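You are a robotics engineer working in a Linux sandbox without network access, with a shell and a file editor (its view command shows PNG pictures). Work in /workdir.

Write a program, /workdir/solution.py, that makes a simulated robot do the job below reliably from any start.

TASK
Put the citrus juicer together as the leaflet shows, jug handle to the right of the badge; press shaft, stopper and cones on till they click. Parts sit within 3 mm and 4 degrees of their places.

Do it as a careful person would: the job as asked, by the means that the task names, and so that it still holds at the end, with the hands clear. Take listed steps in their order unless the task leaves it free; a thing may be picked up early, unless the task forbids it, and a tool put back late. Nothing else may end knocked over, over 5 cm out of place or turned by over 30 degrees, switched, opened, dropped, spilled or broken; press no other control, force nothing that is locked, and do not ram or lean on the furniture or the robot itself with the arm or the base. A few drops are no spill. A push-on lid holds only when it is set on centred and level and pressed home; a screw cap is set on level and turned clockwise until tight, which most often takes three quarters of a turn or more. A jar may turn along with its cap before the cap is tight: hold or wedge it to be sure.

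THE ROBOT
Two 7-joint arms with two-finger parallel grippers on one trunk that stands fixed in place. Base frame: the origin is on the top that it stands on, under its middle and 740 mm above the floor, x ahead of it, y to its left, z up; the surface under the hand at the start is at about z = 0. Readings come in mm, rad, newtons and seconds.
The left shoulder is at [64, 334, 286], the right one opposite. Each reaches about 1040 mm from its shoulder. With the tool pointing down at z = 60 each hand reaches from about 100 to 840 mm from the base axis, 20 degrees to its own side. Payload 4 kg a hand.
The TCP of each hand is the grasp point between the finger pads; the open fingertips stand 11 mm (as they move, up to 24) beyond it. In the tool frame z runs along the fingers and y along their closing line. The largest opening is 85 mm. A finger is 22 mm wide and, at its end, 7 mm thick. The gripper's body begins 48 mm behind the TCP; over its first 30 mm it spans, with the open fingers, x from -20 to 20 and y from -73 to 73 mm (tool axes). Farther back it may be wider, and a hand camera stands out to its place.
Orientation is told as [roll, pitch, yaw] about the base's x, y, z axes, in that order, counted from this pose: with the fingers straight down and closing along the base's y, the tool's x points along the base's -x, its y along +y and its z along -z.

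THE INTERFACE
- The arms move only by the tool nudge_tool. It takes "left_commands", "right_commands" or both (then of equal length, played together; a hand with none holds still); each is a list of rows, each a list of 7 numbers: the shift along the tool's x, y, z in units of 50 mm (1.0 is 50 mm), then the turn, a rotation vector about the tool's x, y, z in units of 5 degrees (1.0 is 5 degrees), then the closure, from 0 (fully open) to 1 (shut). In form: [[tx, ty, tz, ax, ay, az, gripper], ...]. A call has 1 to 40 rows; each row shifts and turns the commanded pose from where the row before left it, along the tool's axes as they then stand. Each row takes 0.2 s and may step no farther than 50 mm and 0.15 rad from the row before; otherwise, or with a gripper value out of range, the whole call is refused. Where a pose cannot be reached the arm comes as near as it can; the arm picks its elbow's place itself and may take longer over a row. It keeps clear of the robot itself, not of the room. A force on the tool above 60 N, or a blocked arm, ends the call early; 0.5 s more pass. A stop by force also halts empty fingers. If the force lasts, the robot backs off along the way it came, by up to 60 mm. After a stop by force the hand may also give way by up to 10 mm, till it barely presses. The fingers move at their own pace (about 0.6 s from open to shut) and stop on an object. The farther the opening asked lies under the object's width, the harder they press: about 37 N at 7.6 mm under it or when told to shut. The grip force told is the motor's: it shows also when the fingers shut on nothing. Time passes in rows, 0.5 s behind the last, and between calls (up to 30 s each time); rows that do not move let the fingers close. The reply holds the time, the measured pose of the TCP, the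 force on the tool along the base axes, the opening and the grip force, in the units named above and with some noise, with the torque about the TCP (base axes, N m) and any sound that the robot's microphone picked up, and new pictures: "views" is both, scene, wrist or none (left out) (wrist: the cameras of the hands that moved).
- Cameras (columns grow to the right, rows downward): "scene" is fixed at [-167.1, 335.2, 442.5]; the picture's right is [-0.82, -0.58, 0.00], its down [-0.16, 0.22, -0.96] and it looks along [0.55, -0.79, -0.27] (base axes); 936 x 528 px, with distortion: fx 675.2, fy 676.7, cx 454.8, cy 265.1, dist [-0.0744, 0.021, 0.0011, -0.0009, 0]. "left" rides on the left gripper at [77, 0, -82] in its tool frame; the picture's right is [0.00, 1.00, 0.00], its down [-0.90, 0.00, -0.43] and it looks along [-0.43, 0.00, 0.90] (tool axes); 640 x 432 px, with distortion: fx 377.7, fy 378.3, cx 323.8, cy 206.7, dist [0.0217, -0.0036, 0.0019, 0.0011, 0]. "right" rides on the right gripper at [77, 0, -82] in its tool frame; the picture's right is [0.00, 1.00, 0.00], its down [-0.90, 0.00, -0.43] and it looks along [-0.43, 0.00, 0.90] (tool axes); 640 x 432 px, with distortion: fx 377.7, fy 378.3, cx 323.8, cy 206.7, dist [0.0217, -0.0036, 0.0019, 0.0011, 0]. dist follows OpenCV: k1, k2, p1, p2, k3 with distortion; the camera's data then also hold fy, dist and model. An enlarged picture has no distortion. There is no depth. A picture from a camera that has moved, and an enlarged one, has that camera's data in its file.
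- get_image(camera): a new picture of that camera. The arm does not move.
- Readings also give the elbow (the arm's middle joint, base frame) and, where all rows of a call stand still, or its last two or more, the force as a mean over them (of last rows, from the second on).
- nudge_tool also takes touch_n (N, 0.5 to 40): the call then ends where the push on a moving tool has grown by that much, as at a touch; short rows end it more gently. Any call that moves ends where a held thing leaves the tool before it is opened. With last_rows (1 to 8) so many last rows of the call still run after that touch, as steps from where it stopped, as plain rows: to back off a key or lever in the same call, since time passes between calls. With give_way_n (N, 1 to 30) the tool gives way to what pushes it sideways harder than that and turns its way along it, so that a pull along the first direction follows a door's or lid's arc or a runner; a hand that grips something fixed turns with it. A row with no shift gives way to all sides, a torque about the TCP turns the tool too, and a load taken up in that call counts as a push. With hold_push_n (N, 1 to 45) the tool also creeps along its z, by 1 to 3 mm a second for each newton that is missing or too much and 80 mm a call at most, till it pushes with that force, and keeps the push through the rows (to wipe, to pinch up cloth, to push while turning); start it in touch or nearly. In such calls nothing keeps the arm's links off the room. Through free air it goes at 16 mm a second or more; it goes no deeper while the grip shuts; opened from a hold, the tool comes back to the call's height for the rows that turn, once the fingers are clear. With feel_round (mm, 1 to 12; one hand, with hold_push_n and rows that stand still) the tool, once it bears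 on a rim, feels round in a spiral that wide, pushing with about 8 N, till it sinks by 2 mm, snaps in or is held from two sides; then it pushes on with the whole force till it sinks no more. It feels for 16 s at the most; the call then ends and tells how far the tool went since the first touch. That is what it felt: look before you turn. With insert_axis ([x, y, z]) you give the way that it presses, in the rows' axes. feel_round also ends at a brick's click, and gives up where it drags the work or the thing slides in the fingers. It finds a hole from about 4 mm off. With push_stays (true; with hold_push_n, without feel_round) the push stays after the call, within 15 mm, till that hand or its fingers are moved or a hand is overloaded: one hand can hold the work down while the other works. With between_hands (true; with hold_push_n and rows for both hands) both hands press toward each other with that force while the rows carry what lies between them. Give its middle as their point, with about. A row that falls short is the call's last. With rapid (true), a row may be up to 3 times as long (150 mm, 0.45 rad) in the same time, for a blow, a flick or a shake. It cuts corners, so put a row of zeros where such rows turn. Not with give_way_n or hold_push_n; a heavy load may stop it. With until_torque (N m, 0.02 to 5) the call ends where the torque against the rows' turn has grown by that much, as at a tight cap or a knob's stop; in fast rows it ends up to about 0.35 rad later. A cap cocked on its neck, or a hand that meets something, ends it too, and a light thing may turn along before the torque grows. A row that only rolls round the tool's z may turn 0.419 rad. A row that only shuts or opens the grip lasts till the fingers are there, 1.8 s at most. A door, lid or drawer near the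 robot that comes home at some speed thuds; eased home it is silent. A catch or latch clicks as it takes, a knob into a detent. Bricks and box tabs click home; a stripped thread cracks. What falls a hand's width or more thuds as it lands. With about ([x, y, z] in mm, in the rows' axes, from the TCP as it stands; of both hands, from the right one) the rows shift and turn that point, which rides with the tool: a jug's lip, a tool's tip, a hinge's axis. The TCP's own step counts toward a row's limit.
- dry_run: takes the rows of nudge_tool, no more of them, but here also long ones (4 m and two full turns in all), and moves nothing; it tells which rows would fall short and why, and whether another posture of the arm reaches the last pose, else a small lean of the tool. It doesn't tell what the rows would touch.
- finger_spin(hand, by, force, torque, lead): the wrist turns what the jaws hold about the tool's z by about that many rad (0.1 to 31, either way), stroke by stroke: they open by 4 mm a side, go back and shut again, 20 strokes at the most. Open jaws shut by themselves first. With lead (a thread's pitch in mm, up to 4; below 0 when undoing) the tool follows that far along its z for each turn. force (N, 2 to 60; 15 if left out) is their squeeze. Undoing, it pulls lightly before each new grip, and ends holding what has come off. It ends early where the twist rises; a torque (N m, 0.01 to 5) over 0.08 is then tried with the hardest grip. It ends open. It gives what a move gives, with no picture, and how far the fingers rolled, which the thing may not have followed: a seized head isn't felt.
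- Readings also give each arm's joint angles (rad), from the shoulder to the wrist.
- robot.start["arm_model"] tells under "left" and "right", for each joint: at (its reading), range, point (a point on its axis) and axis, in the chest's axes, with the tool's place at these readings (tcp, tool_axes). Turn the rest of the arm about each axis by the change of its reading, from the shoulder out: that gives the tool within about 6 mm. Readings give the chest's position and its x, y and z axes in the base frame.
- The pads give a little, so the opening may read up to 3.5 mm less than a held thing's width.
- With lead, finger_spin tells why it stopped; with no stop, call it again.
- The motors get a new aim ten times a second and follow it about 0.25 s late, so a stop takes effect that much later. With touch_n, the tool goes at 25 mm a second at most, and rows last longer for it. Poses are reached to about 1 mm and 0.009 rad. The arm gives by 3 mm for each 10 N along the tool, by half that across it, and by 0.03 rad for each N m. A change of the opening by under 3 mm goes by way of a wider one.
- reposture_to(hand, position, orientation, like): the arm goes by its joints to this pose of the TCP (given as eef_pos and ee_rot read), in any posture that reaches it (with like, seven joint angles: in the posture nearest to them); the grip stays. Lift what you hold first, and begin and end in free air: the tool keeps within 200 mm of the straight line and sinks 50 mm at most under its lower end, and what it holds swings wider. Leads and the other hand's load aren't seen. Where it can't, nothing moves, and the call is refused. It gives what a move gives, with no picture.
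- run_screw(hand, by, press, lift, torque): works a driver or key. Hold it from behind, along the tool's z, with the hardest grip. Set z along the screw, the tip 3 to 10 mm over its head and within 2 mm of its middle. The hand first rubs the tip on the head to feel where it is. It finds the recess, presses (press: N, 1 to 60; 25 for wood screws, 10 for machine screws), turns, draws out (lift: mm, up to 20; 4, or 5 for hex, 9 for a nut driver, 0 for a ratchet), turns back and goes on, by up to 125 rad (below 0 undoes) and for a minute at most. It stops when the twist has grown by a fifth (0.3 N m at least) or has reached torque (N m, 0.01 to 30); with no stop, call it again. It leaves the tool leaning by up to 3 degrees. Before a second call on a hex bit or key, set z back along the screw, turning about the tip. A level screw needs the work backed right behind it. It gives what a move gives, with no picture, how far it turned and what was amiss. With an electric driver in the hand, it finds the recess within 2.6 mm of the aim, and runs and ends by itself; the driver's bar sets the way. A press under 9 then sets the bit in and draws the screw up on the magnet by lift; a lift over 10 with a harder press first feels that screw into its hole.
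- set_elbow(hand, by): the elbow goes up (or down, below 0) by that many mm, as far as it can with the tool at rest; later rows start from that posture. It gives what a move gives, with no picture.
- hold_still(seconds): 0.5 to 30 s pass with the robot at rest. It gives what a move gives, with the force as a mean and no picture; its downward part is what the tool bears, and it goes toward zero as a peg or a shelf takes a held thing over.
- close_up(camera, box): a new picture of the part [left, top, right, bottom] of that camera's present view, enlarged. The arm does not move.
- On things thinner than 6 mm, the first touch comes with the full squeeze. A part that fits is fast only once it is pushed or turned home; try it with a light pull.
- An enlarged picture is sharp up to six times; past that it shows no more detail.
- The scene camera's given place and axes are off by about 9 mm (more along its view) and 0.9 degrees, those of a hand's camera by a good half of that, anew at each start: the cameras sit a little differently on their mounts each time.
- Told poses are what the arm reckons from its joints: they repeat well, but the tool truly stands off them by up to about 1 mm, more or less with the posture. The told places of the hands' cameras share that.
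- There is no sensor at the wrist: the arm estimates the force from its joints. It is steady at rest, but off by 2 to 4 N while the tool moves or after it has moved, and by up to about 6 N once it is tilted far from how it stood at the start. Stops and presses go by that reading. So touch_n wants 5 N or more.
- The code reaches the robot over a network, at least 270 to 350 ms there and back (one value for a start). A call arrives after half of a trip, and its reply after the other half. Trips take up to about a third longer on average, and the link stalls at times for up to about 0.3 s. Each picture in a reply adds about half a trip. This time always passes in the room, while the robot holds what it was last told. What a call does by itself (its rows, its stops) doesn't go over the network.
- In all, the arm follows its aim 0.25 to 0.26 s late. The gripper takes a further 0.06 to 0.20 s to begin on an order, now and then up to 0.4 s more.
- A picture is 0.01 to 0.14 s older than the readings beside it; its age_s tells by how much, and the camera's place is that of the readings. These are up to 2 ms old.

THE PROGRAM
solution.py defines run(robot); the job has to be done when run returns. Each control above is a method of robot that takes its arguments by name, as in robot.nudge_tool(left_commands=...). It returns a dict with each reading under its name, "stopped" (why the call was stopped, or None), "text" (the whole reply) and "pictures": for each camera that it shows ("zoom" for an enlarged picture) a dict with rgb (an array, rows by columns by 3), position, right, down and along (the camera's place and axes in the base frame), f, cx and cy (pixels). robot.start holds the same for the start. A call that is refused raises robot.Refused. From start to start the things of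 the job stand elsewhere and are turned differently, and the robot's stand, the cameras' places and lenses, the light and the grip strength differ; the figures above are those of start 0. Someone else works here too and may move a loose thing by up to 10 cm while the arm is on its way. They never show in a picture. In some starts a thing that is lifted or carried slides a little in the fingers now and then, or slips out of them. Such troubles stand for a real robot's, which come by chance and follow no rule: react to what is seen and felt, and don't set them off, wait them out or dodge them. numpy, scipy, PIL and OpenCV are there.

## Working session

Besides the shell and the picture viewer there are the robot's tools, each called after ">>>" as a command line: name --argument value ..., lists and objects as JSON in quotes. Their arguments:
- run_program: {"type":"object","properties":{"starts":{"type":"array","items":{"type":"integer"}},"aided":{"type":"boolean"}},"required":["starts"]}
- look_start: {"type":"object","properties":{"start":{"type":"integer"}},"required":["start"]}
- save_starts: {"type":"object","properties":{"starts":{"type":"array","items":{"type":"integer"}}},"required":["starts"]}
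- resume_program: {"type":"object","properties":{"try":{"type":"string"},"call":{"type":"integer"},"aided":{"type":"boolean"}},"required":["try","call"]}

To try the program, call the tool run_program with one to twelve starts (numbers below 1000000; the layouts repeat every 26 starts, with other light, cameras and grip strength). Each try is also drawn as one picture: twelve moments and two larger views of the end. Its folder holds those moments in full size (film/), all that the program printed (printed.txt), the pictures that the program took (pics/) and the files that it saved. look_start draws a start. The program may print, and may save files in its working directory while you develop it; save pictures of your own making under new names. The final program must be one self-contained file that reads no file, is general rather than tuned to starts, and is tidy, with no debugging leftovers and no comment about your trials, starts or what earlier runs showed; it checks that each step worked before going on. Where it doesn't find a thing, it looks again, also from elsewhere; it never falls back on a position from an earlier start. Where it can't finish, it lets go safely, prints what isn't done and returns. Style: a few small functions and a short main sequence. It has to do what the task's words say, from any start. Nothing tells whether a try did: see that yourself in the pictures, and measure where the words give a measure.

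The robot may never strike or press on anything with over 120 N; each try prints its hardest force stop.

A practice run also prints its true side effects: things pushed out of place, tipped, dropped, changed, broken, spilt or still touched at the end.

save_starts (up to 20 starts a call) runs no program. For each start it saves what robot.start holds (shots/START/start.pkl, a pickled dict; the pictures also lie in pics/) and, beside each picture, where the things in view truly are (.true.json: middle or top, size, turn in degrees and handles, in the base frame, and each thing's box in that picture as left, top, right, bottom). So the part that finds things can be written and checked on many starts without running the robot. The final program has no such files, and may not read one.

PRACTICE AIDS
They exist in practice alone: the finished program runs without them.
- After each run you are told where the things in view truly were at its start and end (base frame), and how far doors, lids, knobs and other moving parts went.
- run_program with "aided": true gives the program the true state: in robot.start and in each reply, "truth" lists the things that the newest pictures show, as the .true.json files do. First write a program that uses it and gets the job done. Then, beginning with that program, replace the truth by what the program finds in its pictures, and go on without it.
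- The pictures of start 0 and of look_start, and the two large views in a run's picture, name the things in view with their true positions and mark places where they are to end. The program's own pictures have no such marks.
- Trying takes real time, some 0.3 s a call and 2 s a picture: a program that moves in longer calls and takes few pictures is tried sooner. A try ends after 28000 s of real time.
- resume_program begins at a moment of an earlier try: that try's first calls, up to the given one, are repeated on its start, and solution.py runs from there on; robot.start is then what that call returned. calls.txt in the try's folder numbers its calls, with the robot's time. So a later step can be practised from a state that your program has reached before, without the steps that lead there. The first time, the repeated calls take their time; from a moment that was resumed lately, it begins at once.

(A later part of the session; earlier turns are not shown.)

>>> run_program --starts '[236,237,238,239,240,241,242,243,244,245]'

```text
start 236: the program ran to its end; ended at 818 s after 403 calls; force stops 0; side effects: none; picture: runs/096_start236/film.png
truly, at the start (base frame, mm): juicer base middle [214.0, -204.0, 35.0], turned -50.0 degrees; juice jug middle [325.0, -415.0, 35.0], turned 178.0 degrees; fine juice sieve middle [131.0, -60.0, 14.0], turned -45.0 degrees; pulp strainer middle [204.0, 211.0, 17.0], turned -142.0 degrees; pulp wiper middle [372.0, -70.0, 8.0], turned 25.0 degrees; dust cover middle [492.0, -241.0, 37.0], turned 72.0 degrees; drive shaft middle [331.0, -161.0, 52.0], turned -154.0 degrees; spout stopper middle [513.0, -389.0, 11.0], turned 175.0 degrees; small reamer cone middle [120.0, 89.0, 20.0], turned -135.0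 degrees; large reamer cone middle [633.0, -334.0, 27.0], turned -46.0 degrees; juicer leaflet middle [487.0, 49.0, 133.0], turned -45.0 degrees
truly, at the end (base frame, mm): juicer base middle [214.0, -204.0, 35.0], turned -50.0 degrees; juice jug middle [218.0, -209.0, 97.0], turned -50.0 degrees; fine juice sieve middle [214.0, -204.0, 133.0], turned -64.0 degrees; pulp strainer middle [213.0, -204.0, 144.0], turned -8.0 degrees; pulp wiper middle [214.0, -205.0, 138.0], turned -51.0 degrees; dust cover middle [213.0, -204.0, 191.0], turned 127.0 degrees; drive shaft middle [214.0, -204.0, 114.0], turned -160.0 degrees; spout stopper middle [165.0, -145.0, 127.0], turned -115.0 degrees; small reamer cone middle [214.0, -204.0, 167.0], turned -139.0 degrees; large reamer cone middle [214.0, -204.0, 177.0], turned 54.0 degrees; juicer leaflet middle [487.0, 49.0, 133.0], turned -45.0 degrees

start 237: the program ran to its end; ended at 926 s after 422 calls; force stops 0; side effects: none; picture: runs/096_start237/film.png
truly, at the start (base frame, mm): juicer base middle [212.0, 129.0, 35.0], turned -156.0 degrees; juice jug middle [133.0, -121.0, 35.0], turned 91.0 degrees; fine juice sieve middle [216.0, 422.0, 14.0], turned 79.0 degrees; pulp strainer middle [394.0, 302.0, 17.0], turned -89.0 degrees; pulp wiper middle [375.0, 150.0, 8.0], turned 58.0 degrees; dust cover middle [337.0, -71.0, 37.0], turned -56.0 degrees; drive shaft middle [341.0, 409.0, 52.0], turned 33.0 degrees; spout stopper middle [288.0, 307.0, 11.0], turned -158.0 degrees; small reamer cone middle [542.0, 373.0, 20.0], turned 149.0 degrees; large reamer cone middle [464.0, -233.0, 27.0], turned 18.0 degrees; juicer leaflet middle [579.0, 90.0, 133.0], turned -90.0 degrees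; press spindle middle [275.0, 585.0, 31.0], turned -90.0 degrees; spindle holder middle [275.0, 585.0, 15.0], turned -90.0 degrees; wooden leg middle [250.0, 670.0, 30.0], turned -90.0 degrees; wooden leg middle [250.0, 730.0, 30.0], turned -90.0 degrees; three-armed plate middle [377.0, 735.0, 9.0], turned -90.0 degrees
truly, at the end (base frame, mm): juicer base middle [212.0, 129.0, 35.0], turned -156.0 degrees; juice jug middle [206.0, 127.0, 97.0], turned -155.0 degrees; fine juice sieve middle [212.0, 129.0, 133.0], turned 178.0 degrees; pulp strainer middle [213.0, 130.0, 144.0], turned 86.0 degrees; pulp wiper middle [212.0, 130.0, 138.0], turned -156.0 degrees; dust cover middle [212.0, 130.0, 191.0], turned -2.0 degrees; drive shaft middle [212.0, 129.0, 114.0], turned 27.0 degrees; spout stopper middle [282.0, 162.0, 127.0], turned 32.0 degrees; small reamer cone middle [212.0, 129.0, 167.0], turned -7.0 degrees; large reamer cone middle [212.0, 129.0, 177.0], turned 26.0 degrees; press spindle middle [275.0, 585.0, 31.0], turned -90.0 degrees; spindle holder middle [275.0, 585.0, 15.0], turned -90.0 degrees
Setback: the pulp wiper is not where it was
Setback: the large reamer cone is not where it was

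start 238: the program ran to its end; ended at 881 s after 426 calls; force stops 0; side effects: none; picture: runs/096_start238/film.png
truly, at the start (base frame, mm): juicer base middle [337.0, -177.0, 35.0], turned 87.0 degrees; juice jug middle [262.0, -430.0, 35.0], turned -109.0 degrees; fine juice sieve middle [145.0, 58.0, 14.0], turned -83.0 degrees; pulp strainer middle [365.0, 82.0, 17.0], turned -92.0 degrees; pulp wiper middle [460.0, -58.0, 8.0], turned -179.0 degrees; dust cover middle [458.0, -391.0, 37.0], turned -91.0 degrees; drive shaft middle [455.0, 188.0, 52.0], turned 38.0 degrees; spout stopper middle [303.0, -16.0, 11.0], turned 144.0 degrees; small reamer cone middle [343.0, 203.0, 20.0], turned -54.0 degrees; large reamer cone middle [351.0, -633.0, 27.0], turned -152.0 degrees; press spindle middle [325.0, 335.0, 31.0], turned -90.0 degrees; spindle holder middle [325.0, 335.0, 15.0], turned -90.0 degrees; juicer leaflet middle [629.0, -160.0, 133.0], turned -90.0 degrees; wooden leg middle [300.0, 420.0, 30.0], turned -90.0 degrees
truly, at the end (base frame, mm): juicer base middle [335.0, -175.0, 35.0], turned 92.0 degrees; juice jug middle [405.0, -62.0, 48.0], turned 65.0 degrees; fine juice sieve middle [145.0, 58.0, 14.0], turned -83.0 degrees; pulp strainer middle [365.0, 84.0, 17.0], turned -92.0 degrees; pulp wiper middle [467.0, -57.0, 8.0], turned -170.0 degrees; dust cover middle [469.0, -440.0, 37.0], turned -89.0 degrees; drive shaft middle [201.0, -1.0, 27.0], turned -99.0 degrees; spout stopper middle [454.0, -217.0, 11.0], turned -139.0 degrees; small reamer cone middle [343.0, 203.0, 20.0], turned -54.0 degrees; large reamer cone middle [351.0, -633.0, 27.0], turned -152.0 degrees; wooden leg middle [300.0, 540.0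, 30.0], turned -90.0 degrees; wooden leg middle [300.0, 480.0, 30.0], turned -90.0 degrees; pasta press base middle [320.0, 670.0, 48.0], turned -90.0 degrees; thumb nut middle [235.0, 480.0, 7.0], turned -90.0 degrees
Setback: the juicer base is not where it was
Setback: the badge is nowhere to be seen
Setback: the badge is nowhere to be seen
Setback: the badge is nowhere to be seen
Setback: the badge is nowhere to be seen
Setback: the badge is nowhere to be seen
Giving up: too many setbacks. Not done: spout stopper, fine juice sieve, pulp strainer, pulp wiper, small reamer cone, large reamer cone, dust cover

start 239: the program ran to its end; ended at 788 s after 364 calls; force stops 0; side effects: none; picture: runs/096_start239/film.png
truly, at the start (base frame, mm): juicer base middle [268.0, -689.0, 35.0], turned -95.0 degrees; juice jug middle [154.0, -948.0, 35.0], turned 109.0 degrees; fine juice sieve middle [297.0, -517.0, 14.0], turned -96.0 degrees; pulp strainer middle [466.0, -409.0, 17.0], turned -133.0 degrees; pulp wiper middle [493.0, -684.0, 8.0], turned -87.0 degrees; dust cover middle [399.0, -911.0, 37.0], turned -117.0 degrees; drive shaft middle [409.0, -608.0, 52.0], turned 169.0 degrees; spout stopper middle [387.0, -790.0, 11.0], turned 156.0 degrees; small reamer cone middle [209.0, -394.0, 20.0], turned 116.0 degrees; large reamer cone middle [301.0, -1166.0, 27.0], turned -69.0 degrees; pasta press leaflet middle [629.0, 70.0, 133.0], turned -90.0 degrees; three-armed plate middle [427.0, -115.0, 9.0], turned -90.0 degrees; wooden leg middle [300.0, -120.0, 30.0], turned -90.0 degrees; pasta press base middle [320.0, 70.0, 48.0], turned -90.0 degrees; wooden leg middle [300.0, -180.0, 30.0], turned -90.0 degrees; press spindle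 middle [325.0, -265.0, 31.0], turned -90.0 degrees
truly, at the end (base frame, mm): juicer base middle [268.0, -689.0, 35.0], turned -95.0 degrees; juice jug middle [268.0, -695.0, 97.0], turned -95.0 degrees; fine juice sieve middle [268.0, -688.0, 133.0], turned -27.0 degrees; pulp strainer middle [268.0, -688.0, 144.0], turned 162.0 degrees; pulp wiper middle [268.0, -689.0, 138.0], turned -95.0 degrees; dust cover middle [269.0, -688.0, 191.0], turned -122.0 degrees; drive shaft middle [268.0, -689.0, 114.0], turned 165.0 degrees; spout stopper middle [274.0, -612.0, 127.0], turned 139.0 degrees; small reamer cone middle [268.0, -689.0, 167.0], turned 80.0 degrees; large reamer cone middle [268.0, -689.0, 177.0], turned 152.0 degrees

start 240: the program ran to its end; ended at 776 s after 355 calls; force stops 0; side effects: none; picture: runs/096_start240/film.png
truly, at the start (base frame, mm): juicer base middle [316.0, -367.0, 35.0], turned -87.0 degrees; juice jug middle [261.0, -555.0, 35.0], turned 12.0 degrees; fine juice sieve middle [181.0, -137.0, 14.0], turned 94.0 degrees; pulp strainer middle [397.0, -146.0, 17.0], turned -53.0 degrees; pulp wiper middle [448.0, -371.0, 8.0], turned -103.0 degrees; dust cover middle [451.0, -570.0, 37.0], turned -83.0 degrees; drive shaft middle [436.0, -456.0, 52.0], turned -78.0 degrees; spout stopper middle [525.0, -740.0, 11.0], turned 143.0 degrees; small reamer cone middle [313.0, 5.0, 20.0], turned 170.0 degrees; large reamer cone middle [232.0, -754.0, 27.0], turned -55.0 degrees; juicer leaflet middle [634.0, -356.0, 133.0], turned -89.0 degrees; press spindle middle [325.0, 135.0, 31.0], turned -90.0 degrees; spindle holder middle [325.0, 135.0, 15.0], turned -90.0 degrees
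truly, at the end (base frame, mm): juicer base middle [316.0, -367.0, 35.0], turned -87.0 degrees; juice jug middle [316.0, -373.0, 97.0], turned -87.0 degrees; fine juice sieve middle [316.0, -367.0, 133.0], turned -141.0 degrees; pulp strainer middle [317.0, -367.0, 144.0], turned -112.0 degrees; pulp wiper middle [316.0, -366.0, 138.0], turned 93.0 degrees; dust cover middle [316.0, -367.0, 191.0], turned -35.0 degrees; drive shaft middle [316.0, -367.0, 114.0], turned -47.0 degrees; spout stopper middle [312.0, -290.0, 127.0], turned -109.0 degrees; small reamer cone middle [316.0, -367.0, 167.0], turned 144.0 degrees; large reamer cone middle [316.0, -367.0, 177.0], turned 36.0 degrees

start 241: the program ran to its end; ended at 853 s after 391 calls; force stops 0; side effects: none; picture: runs/096_start241/film.png
truly, at the start (base frame, mm): juicer base middle [232.0, -242.0, 35.0], turned -48.0 degrees; juice jug middle [339.0, -403.0, 35.0], turned -44.0 degrees; fine juice sieve middle [106.0, -137.0, 14.0], turned 131.0 degrees; pulp strainer middle [158.0, 96.0, 17.0], turned -19.0 degrees; pulp wiper middle [380.0, -156.0, 8.0], turned 56.0 degrees; dust cover middle [490.0, -267.0, 37.0], turned -48.0 degrees; drive shaft middle [165.0, -57.0, 52.0], turned 126.0 degrees; spout stopper middle [415.0, -513.0, 11.0], turned 167.0 degrees; small reamer cone middle [5.0, -214.0, 20.0], turned -143.0 degrees; large reamer cone middle [625.0, -449.0, 27.0], turned 155.0 degrees; juicer leaflet middle [500.0, -20.0, 133.0], turned -45.0 degrees
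truly, at the end (base frame, mm): juicer base middle [232.0, -242.0, 35.0], turned -48.0 degrees; juice jug middle [236.0, -247.0, 97.0], turned -47.0 degrees; fine juice sieve middle [232.0, -243.0, 133.0], turned 24.0 degrees; pulp strainer middle [232.0, -243.0, 144.0], turned -122.0 degrees; pulp wiper middle [233.0, -242.0, 138.0], turned 133.0 degrees; dust cover middle [233.0, -242.0, 191.0], turned -6.0 degrees; drive shaft middle [232.0, -242.0, 114.0], turned 137.0 degrees; spout stopper middle [179.0, -186.0, 127.0], turned -30.0 degrees; small reamer cone middle [232.0, -242.0, 167.0], turned -63.0 degrees; large reamer cone middle [232.0, -242.0, 177.0], turned 167.0 degrees; juicer leaflet middle [500.0, -20.0, 133.0], turned -45.0 degrees

start 242: the program ran to its end; ended at 1023 s after 523 calls; force stops 0; side effects: none; picture: runs/096_start242/film.png
truly, at the start (base frame, mm): juicer base middle [358.0, -379.0, 35.0], turned -73.0 degrees; juice jug middle [111.0, -525.0, 35.0], turned -64.0 degrees; fine juice sieve middle [200.0, -148.0, 14.0], turned 142.0 degrees; pulp strainer middle [390.0, -183.0, 17.0], turned -115.0 degrees; pulp wiper middle [484.0, -390.0, 8.0], turned -96.0 degrees; dust cover middle [629.0, -638.0, 37.0], turned 164.0 degrees; drive shaft middle [225.0, -346.0, 52.0], turned -125.0 degrees; spout stopper middle [495.0, -541.0, 11.0], turned -84.0 degrees; small reamer cone middle [473.0, -36.0, 20.0], turned -158.0 degrees; large reamer cone middle [472.0, -746.0, 27.0], turned 177.0 degrees; juicer leaflet middle [625.0, -269.0, 133.0], turned -91.0 degrees; press spindle middle [325.0, 135.0, 31.0], turned -90.0 degrees; spindle holder middle [325.0, 135.0, 15.0], turned -90.0 degrees
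truly, at the end (base frame, mm): juicer base middle [359.0, -379.0, 35.0], turned -73.0 degrees; juice jug middle [361.0, -384.0, 97.0], turned -73.0 degrees; fine juice sieve middle [360.0, -379.0, 133.0], turned -37.0 degrees; pulp strainer middle [360.0, -378.0, 144.0], turned -130.0 degrees; pulp wiper middle [359.0, -379.0, 138.0], turned -73.0 degrees; dust cover middle [360.0, -378.0, 191.0], turned -102.0 degrees; drive shaft middle [359.0, -379.0, 114.0], turned -138.0 degrees; spout stopper middle [336.0, -305.0, 127.0], turned -139.0 degrees; small reamer cone middle [359.0, -379.0, 167.0], turned 158.0 degrees; large reamer cone middle [359.0, -379.0, 177.0], turned -105.0 degrees
Setback: the hand has met something or lost its load
Setback: the hand has met something or lost its load
Setback: the hand has met something or lost its load

start 243: the program ran to its end; ended at 889 s after 399 calls; force stops 0; side effects: none; picture: runs/096_start243/film.png
truly, at the start (base frame, mm): juicer base middle [279.0, -189.0, 35.0], turned -46.0 degrees; juice jug middle [317.0, -447.0, 35.0], turned -126.0 degrees; fine juice sieve middle [126.0, -92.0, 14.0], turned -71.0 degrees; pulp strainer middle [214.0, 60.0, 17.0], turned -37.0 degrees; pulp wiper middle [342.0, -40.0, 8.0], turned 70.0 degrees; dust cover middle [463.0, -251.0, 37.0], turned -63.0 degrees; drive shaft middle [227.0, 223.0, 52.0], turned 140.0 degrees; spout stopper middle [424.0, -89.0, 11.0], turned -130.0 degrees; small reamer cone middle [98.0, 173.0, 20.0], turned 0.0 degrees; large reamer cone middle [580.0, -478.0, 27.0], turned -30.0 degrees; juicer leaflet middle [452.0, 85.0, 133.0], turned -45.0 degrees
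truly, at the end (base frame, mm): juicer base middle [279.0, -189.0, 35.0], turned -46.0 degrees; juice jug middle [283.0, -194.0, 97.0], turned -46.0 degrees; fine juice sieve middle [279.0, -190.0, 133.0], turned 152.0 degrees; pulp strainer middle [279.0, -190.0, 144.0], turned 6.0 degrees; pulp wiper middle [279.0, -189.0, 138.0], turned -47.0 degrees; dust cover middle [279.0, -190.0, 191.0], turned -34.0 degrees; drive shaft middle [279.0, -189.0, 114.0], turned 48.0 degrees; spout stopper middle [226.0, -134.0, 127.0], turned -53.0 degrees; small reamer cone middle [279.0, -189.0, 167.0], turned 0.0 degrees; large reamer cone middle [279.0, -189.0, 177.0], turned 58.0 degrees; juicer leaflet middle [452.0, 85.0, 133.0], turned -45.0 degrees
Setback: the fine juice sieve is not where it was

start 244: the program ran to its end; ended at 1248 s after 591 calls; force stops 0; side effects: none; picture: runs/096_start244/film.png
truly, at the start (base frame, mm): juicer base middle [285.0, 79.0, 35.0], turned -69.0 degrees; juice jug middle [176.0, -135.0, 35.0], turned -177.0 degrees; fine juice sieve middle [208.0, 339.0, 14.0], turned 107.0 degrees; pulp strainer middle [457.0, 248.0, 17.0], turned -85.0 degrees; pulp wiper middle [444.0, -9.0, 8.0], turned -1.0 degrees; dust cover middle [425.0, -193.0, 37.0], turned -99.0 degrees; drive shaft middle [436.0, 115.0, 52.0], turned 95.0 degrees; spout stopper middle [438.0, 48.0, 11.0], turned -58.0 degrees; small reamer cone middle [367.0, 386.0, 20.0], turned -153.0 degrees; large reamer cone middle [338.0, -325.0, 27.0], turned -92.0 degrees; press spindle middle [325.0, 535.0, 31.0], turned -90.0 degrees; spindle holder middle [325.0, 535.0, 15.0], turned -90.0 degrees; juicer leaflet middle [638.0, 68.0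, 133.0], turned -91.0 degrees; three-armed plate middle [427.0, 685.0, 9.0], turned -90.0 degrees
truly, at the end (base frame, mm): juicer base middle [281.0, 74.0, 35.0], turned -75.0 degrees; juice jug middle [282.0, 69.0, 97.0], turned -75.0 degrees; fine juice sieve middle [279.0, 75.0, 133.0], turned 89.0 degrees; pulp strainer middle [280.0, 75.0, 144.0], turned -44.0 degrees; pulp wiper middle [281.0, 74.0, 138.0], turned 105.0 degrees; dust cover middle [279.0, 75.0, 191.0], turned -24.0 degrees; drive shaft middle [281.0, 74.0, 114.0], turned 126.0 degrees; spout stopper middle [260.0, 149.0, 127.0], turned 83.0 degrees; small reamer cone middle [281.0, 74.0, 167.0], turned 131.0 degrees; large reamer cone middle [281.0, 74.0, 177.0], turned -46.0 degrees; wooden leg middle [300.0, 620.0, 30.0], turned -90.0 degrees; press spindle middle [325.0, 535.0, 31.0], turned -90.0 degrees; thumb nut middle [235.0, 615.0, 7.0], turned -90.0 degrees
Setback: the hand has met something or lost its load
Setback: the juicer base is not where it was

start 245: the program ran to its end; ended at 785 s after 391 calls; force stops 0; side effects: none; picture: runs/096_start245/film.png
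truly, at the start (base frame, mm): juicer base middle [309.0, -164.0, 35.0], turned -89.0 degrees; juice jug middle [322.0, -566.0, 35.0], turned -7.0 degrees; fine juice sieve middle [181.0, 12.0, 14.0], turned 52.0 degrees; pulp strainer middle [442.0, 56.0, 17.0], turned -108.0 degrees; pulp wiper middle [488.0, -214.0, 8.0], turned 107.0 degrees; dust cover middle [305.0, -391.0, 37.0], turned 151.0 degrees; drive shaft middle [330.0, 115.0, 52.0], turned 8.0 degrees; spout stopper middle [463.0, -385.0, 11.0], turned 68.0 degrees; small reamer cone middle [406.0, 195.0, 20.0], turned 41.0 degrees; large reamer cone middle [560.0, -489.0, 27.0], turned 9.0 degrees; juicer leaflet middle [630.0, -175.0, 133.0], turned -90.0 degrees; press spindle middle [325.0, 335.0, 31.0], turned -90.0 degrees; spindle holder middle [325.0, 335.0, 15.0], turned -90.0 degrees; wooden leg middle [300.0, 420.0, 30.0], turned -90.0 degrees
truly, at the end (base frame, mm): juicer base middle [360.0, -244.0, 35.0], turned -94.0 degrees; juice jug middle [360.0, -250.0, 97.0], turned -93.0 degrees; fine juice sieve middle [360.0, -244.0, 133.0], turned -44.0 degrees; pulp strainer middle [361.0, -244.0, 144.0], turned -159.0 degrees; pulp wiper middle [360.0, -244.0, 138.0], turned 87.0 degrees; dust cover middle [361.0, -243.0, 191.0], turned -168.0 degrees; drive shaft middle [360.0, -244.0, 114.0], turned 6.0 degrees; spout stopper middle [365.0, -167.0, 127.0], turned 123.0 degrees; small reamer cone middle [360.0, -244.0, 167.0], turned 53.0 degrees; large reamer cone middle [360.0, -244.0, 177.0], turned 65.0 degrees; wooden leg middle [300.0, 480.0, 30.0], turned -90.0 degrees
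Setback: the camera's pictures do not agree
```

View /workdir/runs/096_start238/film.png

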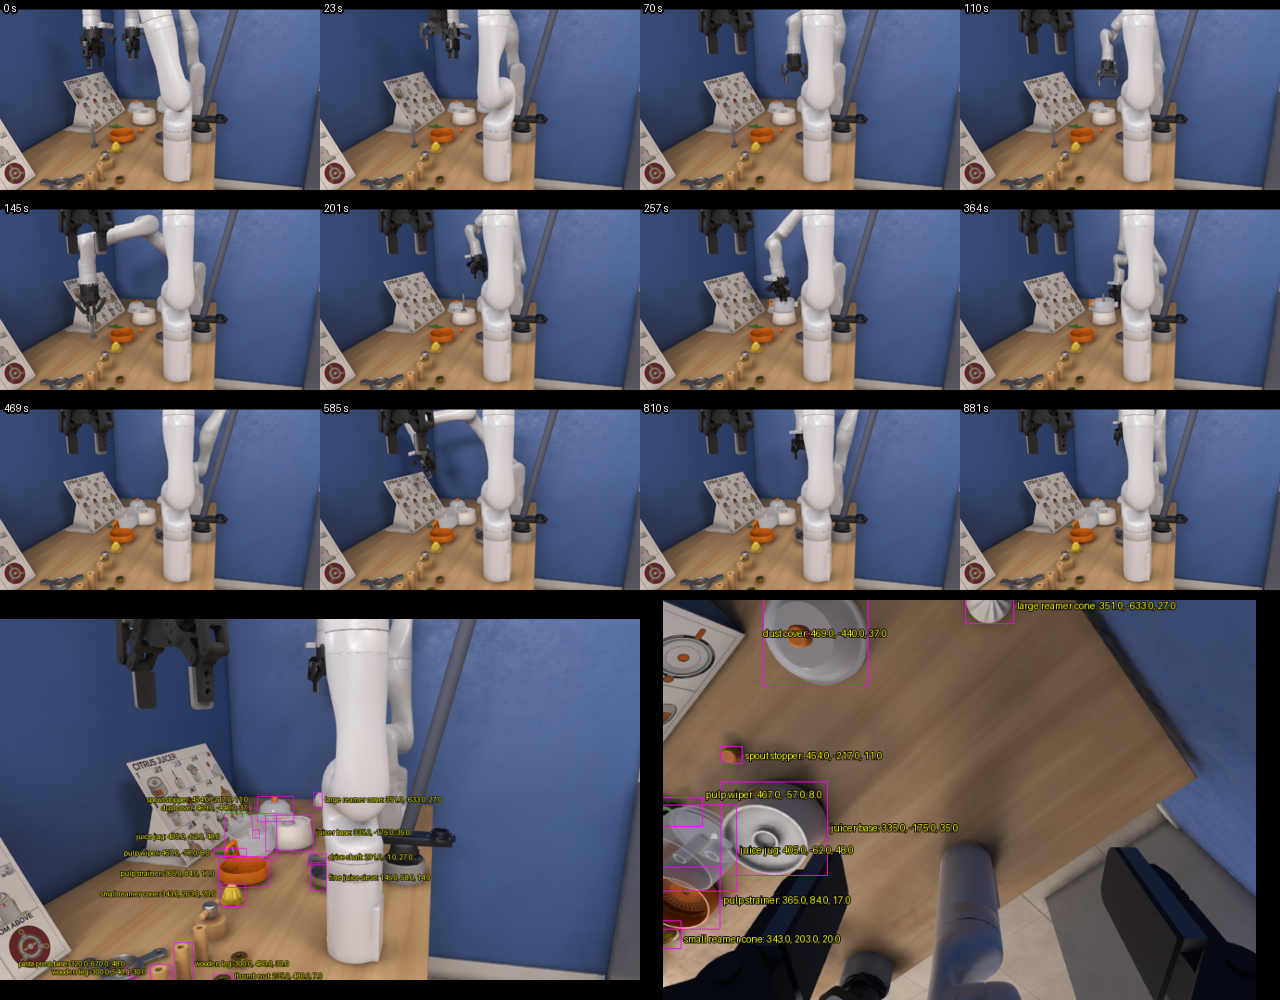

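```bash
cd /workdir; ls runs/096_start238 runs/096_start238/film; ls runs/096_start238/pics | grep png | tr '\n' ' '; echo; cat runs/096_start238/printed.txt; cat dev/calls.py; cat dev/c.sh; head -c 1500 runs/096_start238/calls.txt; wc src/*
```

```text
runs/096_start238:
calls.txt
film
film.png
pics
printed.txt
solution.py

runs/096_start238/film:
00_0s.png
01_23s.png
02_70s.png
03_110s.png
04_145s.png
05_201s.png
06_257s.png
07_364s.png
08_469s.png
09_585s.png
10_810s.png
11_881s.png
000_left.png 000_right.png 000_scene.png 002_left.png 005_left.png 008_left.png 011_left.png 014_left.png 016_right.png 019_right.png 022_right.png 025_right.png 028_right.png 032_zoom.png 035_zoom.png 037_zoom.png 040_zoom.png 042_zoom.png 045_zoom.png 047_zoom.png 050_right.png 053_right.png 055_right.png 056_zoom.png 059_right.png 060_zoom.png 062_zoom.png 063_zoom.png 066_zoom.png 070_zoom.png 073_zoom.png 077_zoom.png 078_zoom.png 083_zoom.png 089_right.png 090_zoom.png 094_zoom.png 112_zoom.png 113_zoom.png 115_zoom.png 119_zoom.png 123_zoom.png 127_zoom.png 137_zoom.png 143_right.png 144_zoom.png 145_right.png 146_zoom.png 149_zoom.png 150_zoom.png 154_zoom.png 158_zoom.png 161_zoom.png 166_zoom.png 167_zoom.png 172_zoom.png 177_right.png 178_zoom.png 181_right.png 183_right.png 184_zoom.png 186_zoom.png 190_zoom.png 193_zoom.png 196_zoom.png 204_right.png 206_right.png 207_zoom.png 210_zoom.png 213_zoom.png 216_zoom.png 222_zoom.png 228_right.png 231_right.png 232_zoom.png 234_zoom.png 239_right.png 241_right.png 243_right.png 246_right.png 248_right.png 250_right.png 252_right.png 254_right.png 257_right.png 258_zoom.png 260_right.png 261_zoom.png 262_right.png 263_zoom.png 265_right.png 267_right.png 268_zoom.png 270_right.png 271_zoom.png 273_right.png 274_zoom.png 277_right.png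 279_right.png 280_zoom.png 281_right.png 282_zoom.png 287_right.png 289_right.png 291_right.png 294_right.png 296_right.png 298_right.png 300_right.png 302_right.png 304_right.png 305_zoom.png 306_right.png 308_zoom.png 309_right.png 310_zoom.png 312_right.png 314_right.png 315_zoom.png 317_right.png 318_zoom.png 320_right.png 321_zoom.png 323_right.png 326_right.png 327_zoom.png 328_right.png 329_zoom.png 334_right.png 336_right.png 338_right.png 340_right.png 342_right.png 345_right.png 347_right.png 349_right.png 351_right.png 352_zoom.png 353_right.png 354_zoom.png 355_right.png 356_zoom.png 358_right.png 360_right.png 361_zoom.png 363_right.png 364_zoom.png 367_right.png 368_zoom.png 370_right.png 372_right.png 373_zoom.png 375_right.png 376_zoom.png 381_right.png 383_right.png 385_right.png 388_right.png 390_right.png 392_right.png 394_right.png 396_right.png 398_right.png 399_zoom.png 401_right.png 402_zoom.png 404_right.png 405_zoom.png 407_right.png 410_right.png 411_zoom.png 413_right.png 414_zoom.png 416_right.png 417_zoom.png 419_right.png 421_right.png 422_zoom.png 424_right.png 425_zoom.png 430_right.png 432_right.png 434_right.png 437_right.png 439_right.png 441_right.png 443_right.png 445_right.png 447_right.png 448_zoom.png 449_right.png 450_zoom.png 451_right.png 452_zoom.png 454_right.png 456_right.png 457_zoom.png 459_right.png 461_zoom.png 463_right.png 464_zoom.png 466_right.png 468_right.png 469_zoom.png 470_right.png 471_zoom.png 
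Setback: the juicer base is not where it was
Setback: the badge is nowhere to be seen
Setback: the badge is nowhere to be seen
Setback: the badge is nowhere to be seen
Setback: the badge is nowhere to be seen
Setback: the badge is nowhere to be seen
Giving up: too many setbacks. Not done: spout stopper, fine juice sieve, pulp strainer, pulp wiper, small reamer cone, large reamer cone, dust cover
import sys
for run in sys.argv[1:]:
    rows=[l.split() for l in open(f'/workdir/runs/{run}/calls.txt')]
    out=[];prev=0
    for r in rows:
        try: n,t,k=int(r[0]),float(r[1]),r[3]
        except: continue
        d=t-prev;prev=t
        tag={'nudge_tool':'n','reposture_to':'R','close_up':'Z','get_image':'I'}.get(k,k)
        if tag=='n' and d<1.7: tag='d'
        if out and out[-1][1]==tag: out[-1][2]+=1
        else: out.append([n,tag,1,t])
    print(run,' '.join(f"{n}:{tag}x{c}" for n,tag,c,t in out if c>3 and tag=='d'))
#!/bin/bash
grep -v -e 'wooden leg' -e 'thumb nut' | sed "s/  */ /g; s/\[ /[/g; s/ \]/]/g; s/ t0.0\/0//g; s/ before .* after/ err/; s/ d \[.*\] agr/ agr/; s/stopped in row//; s/(right hand)//;s/(left hand)//; s/ ([0-9.]*s)//; s/{'touch_n': /T/; s/ t[0-9]* nud//" | cut -c1-${W:-150}
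1 2.5 s reposture_to
2 2.8 s get_image
3 7.6 s reposture_to
4 7.9 s get_image
5 12.8 s reposture_to
6 13.1 s get_image
7 17.9 s reposture_to
8 18.2 s get_image
9 23.0 s reposture_to
10 23.3 s get_image
11 25.5 s reposture_to
12 25.8 s get_image
13 30.6 s reposture_to
14 30.9 s get_image
15 35.7 s reposture_to
16 36.1 s get_image
17 40.9 s reposture_to
18 41.2 s get_image
19 46.0 s reposture_to
20 46.3 s get_image
21 63.0 s reposture_to
22 67.0 s reposture_to
23 67.3 s close_up
24 70.4 s reposture_to
25 70.7 s close_up
26 74.9 s reposture_to
27 75.2 s close_up
28 78.0 s reposture_to
29 78.3 s close_up
30 82.3 s reposture_to
31 82.6 s close_up
32 86.8 s reposture_to
33 87.1 s close_up
34 90.2 s reposture_to
35 90.5 s close_up
36 100.1 s reposture_to
37 100.4 s get_image
38 110.3 s reposture_to
39 110.6 s get_image
40 114.3 s reposture_to
41 114.6 s get_image
42 115.2 s close_up
43 118.7 s reposture_to
44 119.0 s get_image
45 119.5 s close_up
46 121.8 s reposture_to
47 122.1 s close_up
48 122.7 s close_up
49 128.1 s reposture_to
50 128.4 s close_up
51 130.7 s nudge_tool
52 136.3 s nudge_tool
53 136.6 s close_up
54 140.9 s nudge_tool
55 142.7 s nudge_tool
56 143.0 s close_up
57 145.1 s nudge_tool
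58 149.4 s reposture_to
59 149.8 s close_up
60 150.3 s close_up
61 154.2 s nudge_tool
62 155.3 s nudge_tool
63 158.5 s nudge_tool
64 158.8 s close_up
65 160.7 s nudge_tool
66 162.5 s nudge_tool
67 164.5 s nudge_tool
68 166.3 s reposture_to
69 166.7 s get_image
70 167.1 s close_up
71 169.   93   260  2177 src/a_head.py
  161  1280  9423 src/b_shapes.py
  283  1865 14787 src/c_vision.py
  156  1079  8739 src/d_arm.py
  134   920  7443 src/e_bench.py
  195  1210  9685 src/f_find.py
  407  2501 19738 src/g_job.py
 1429  9115 71992 total
```

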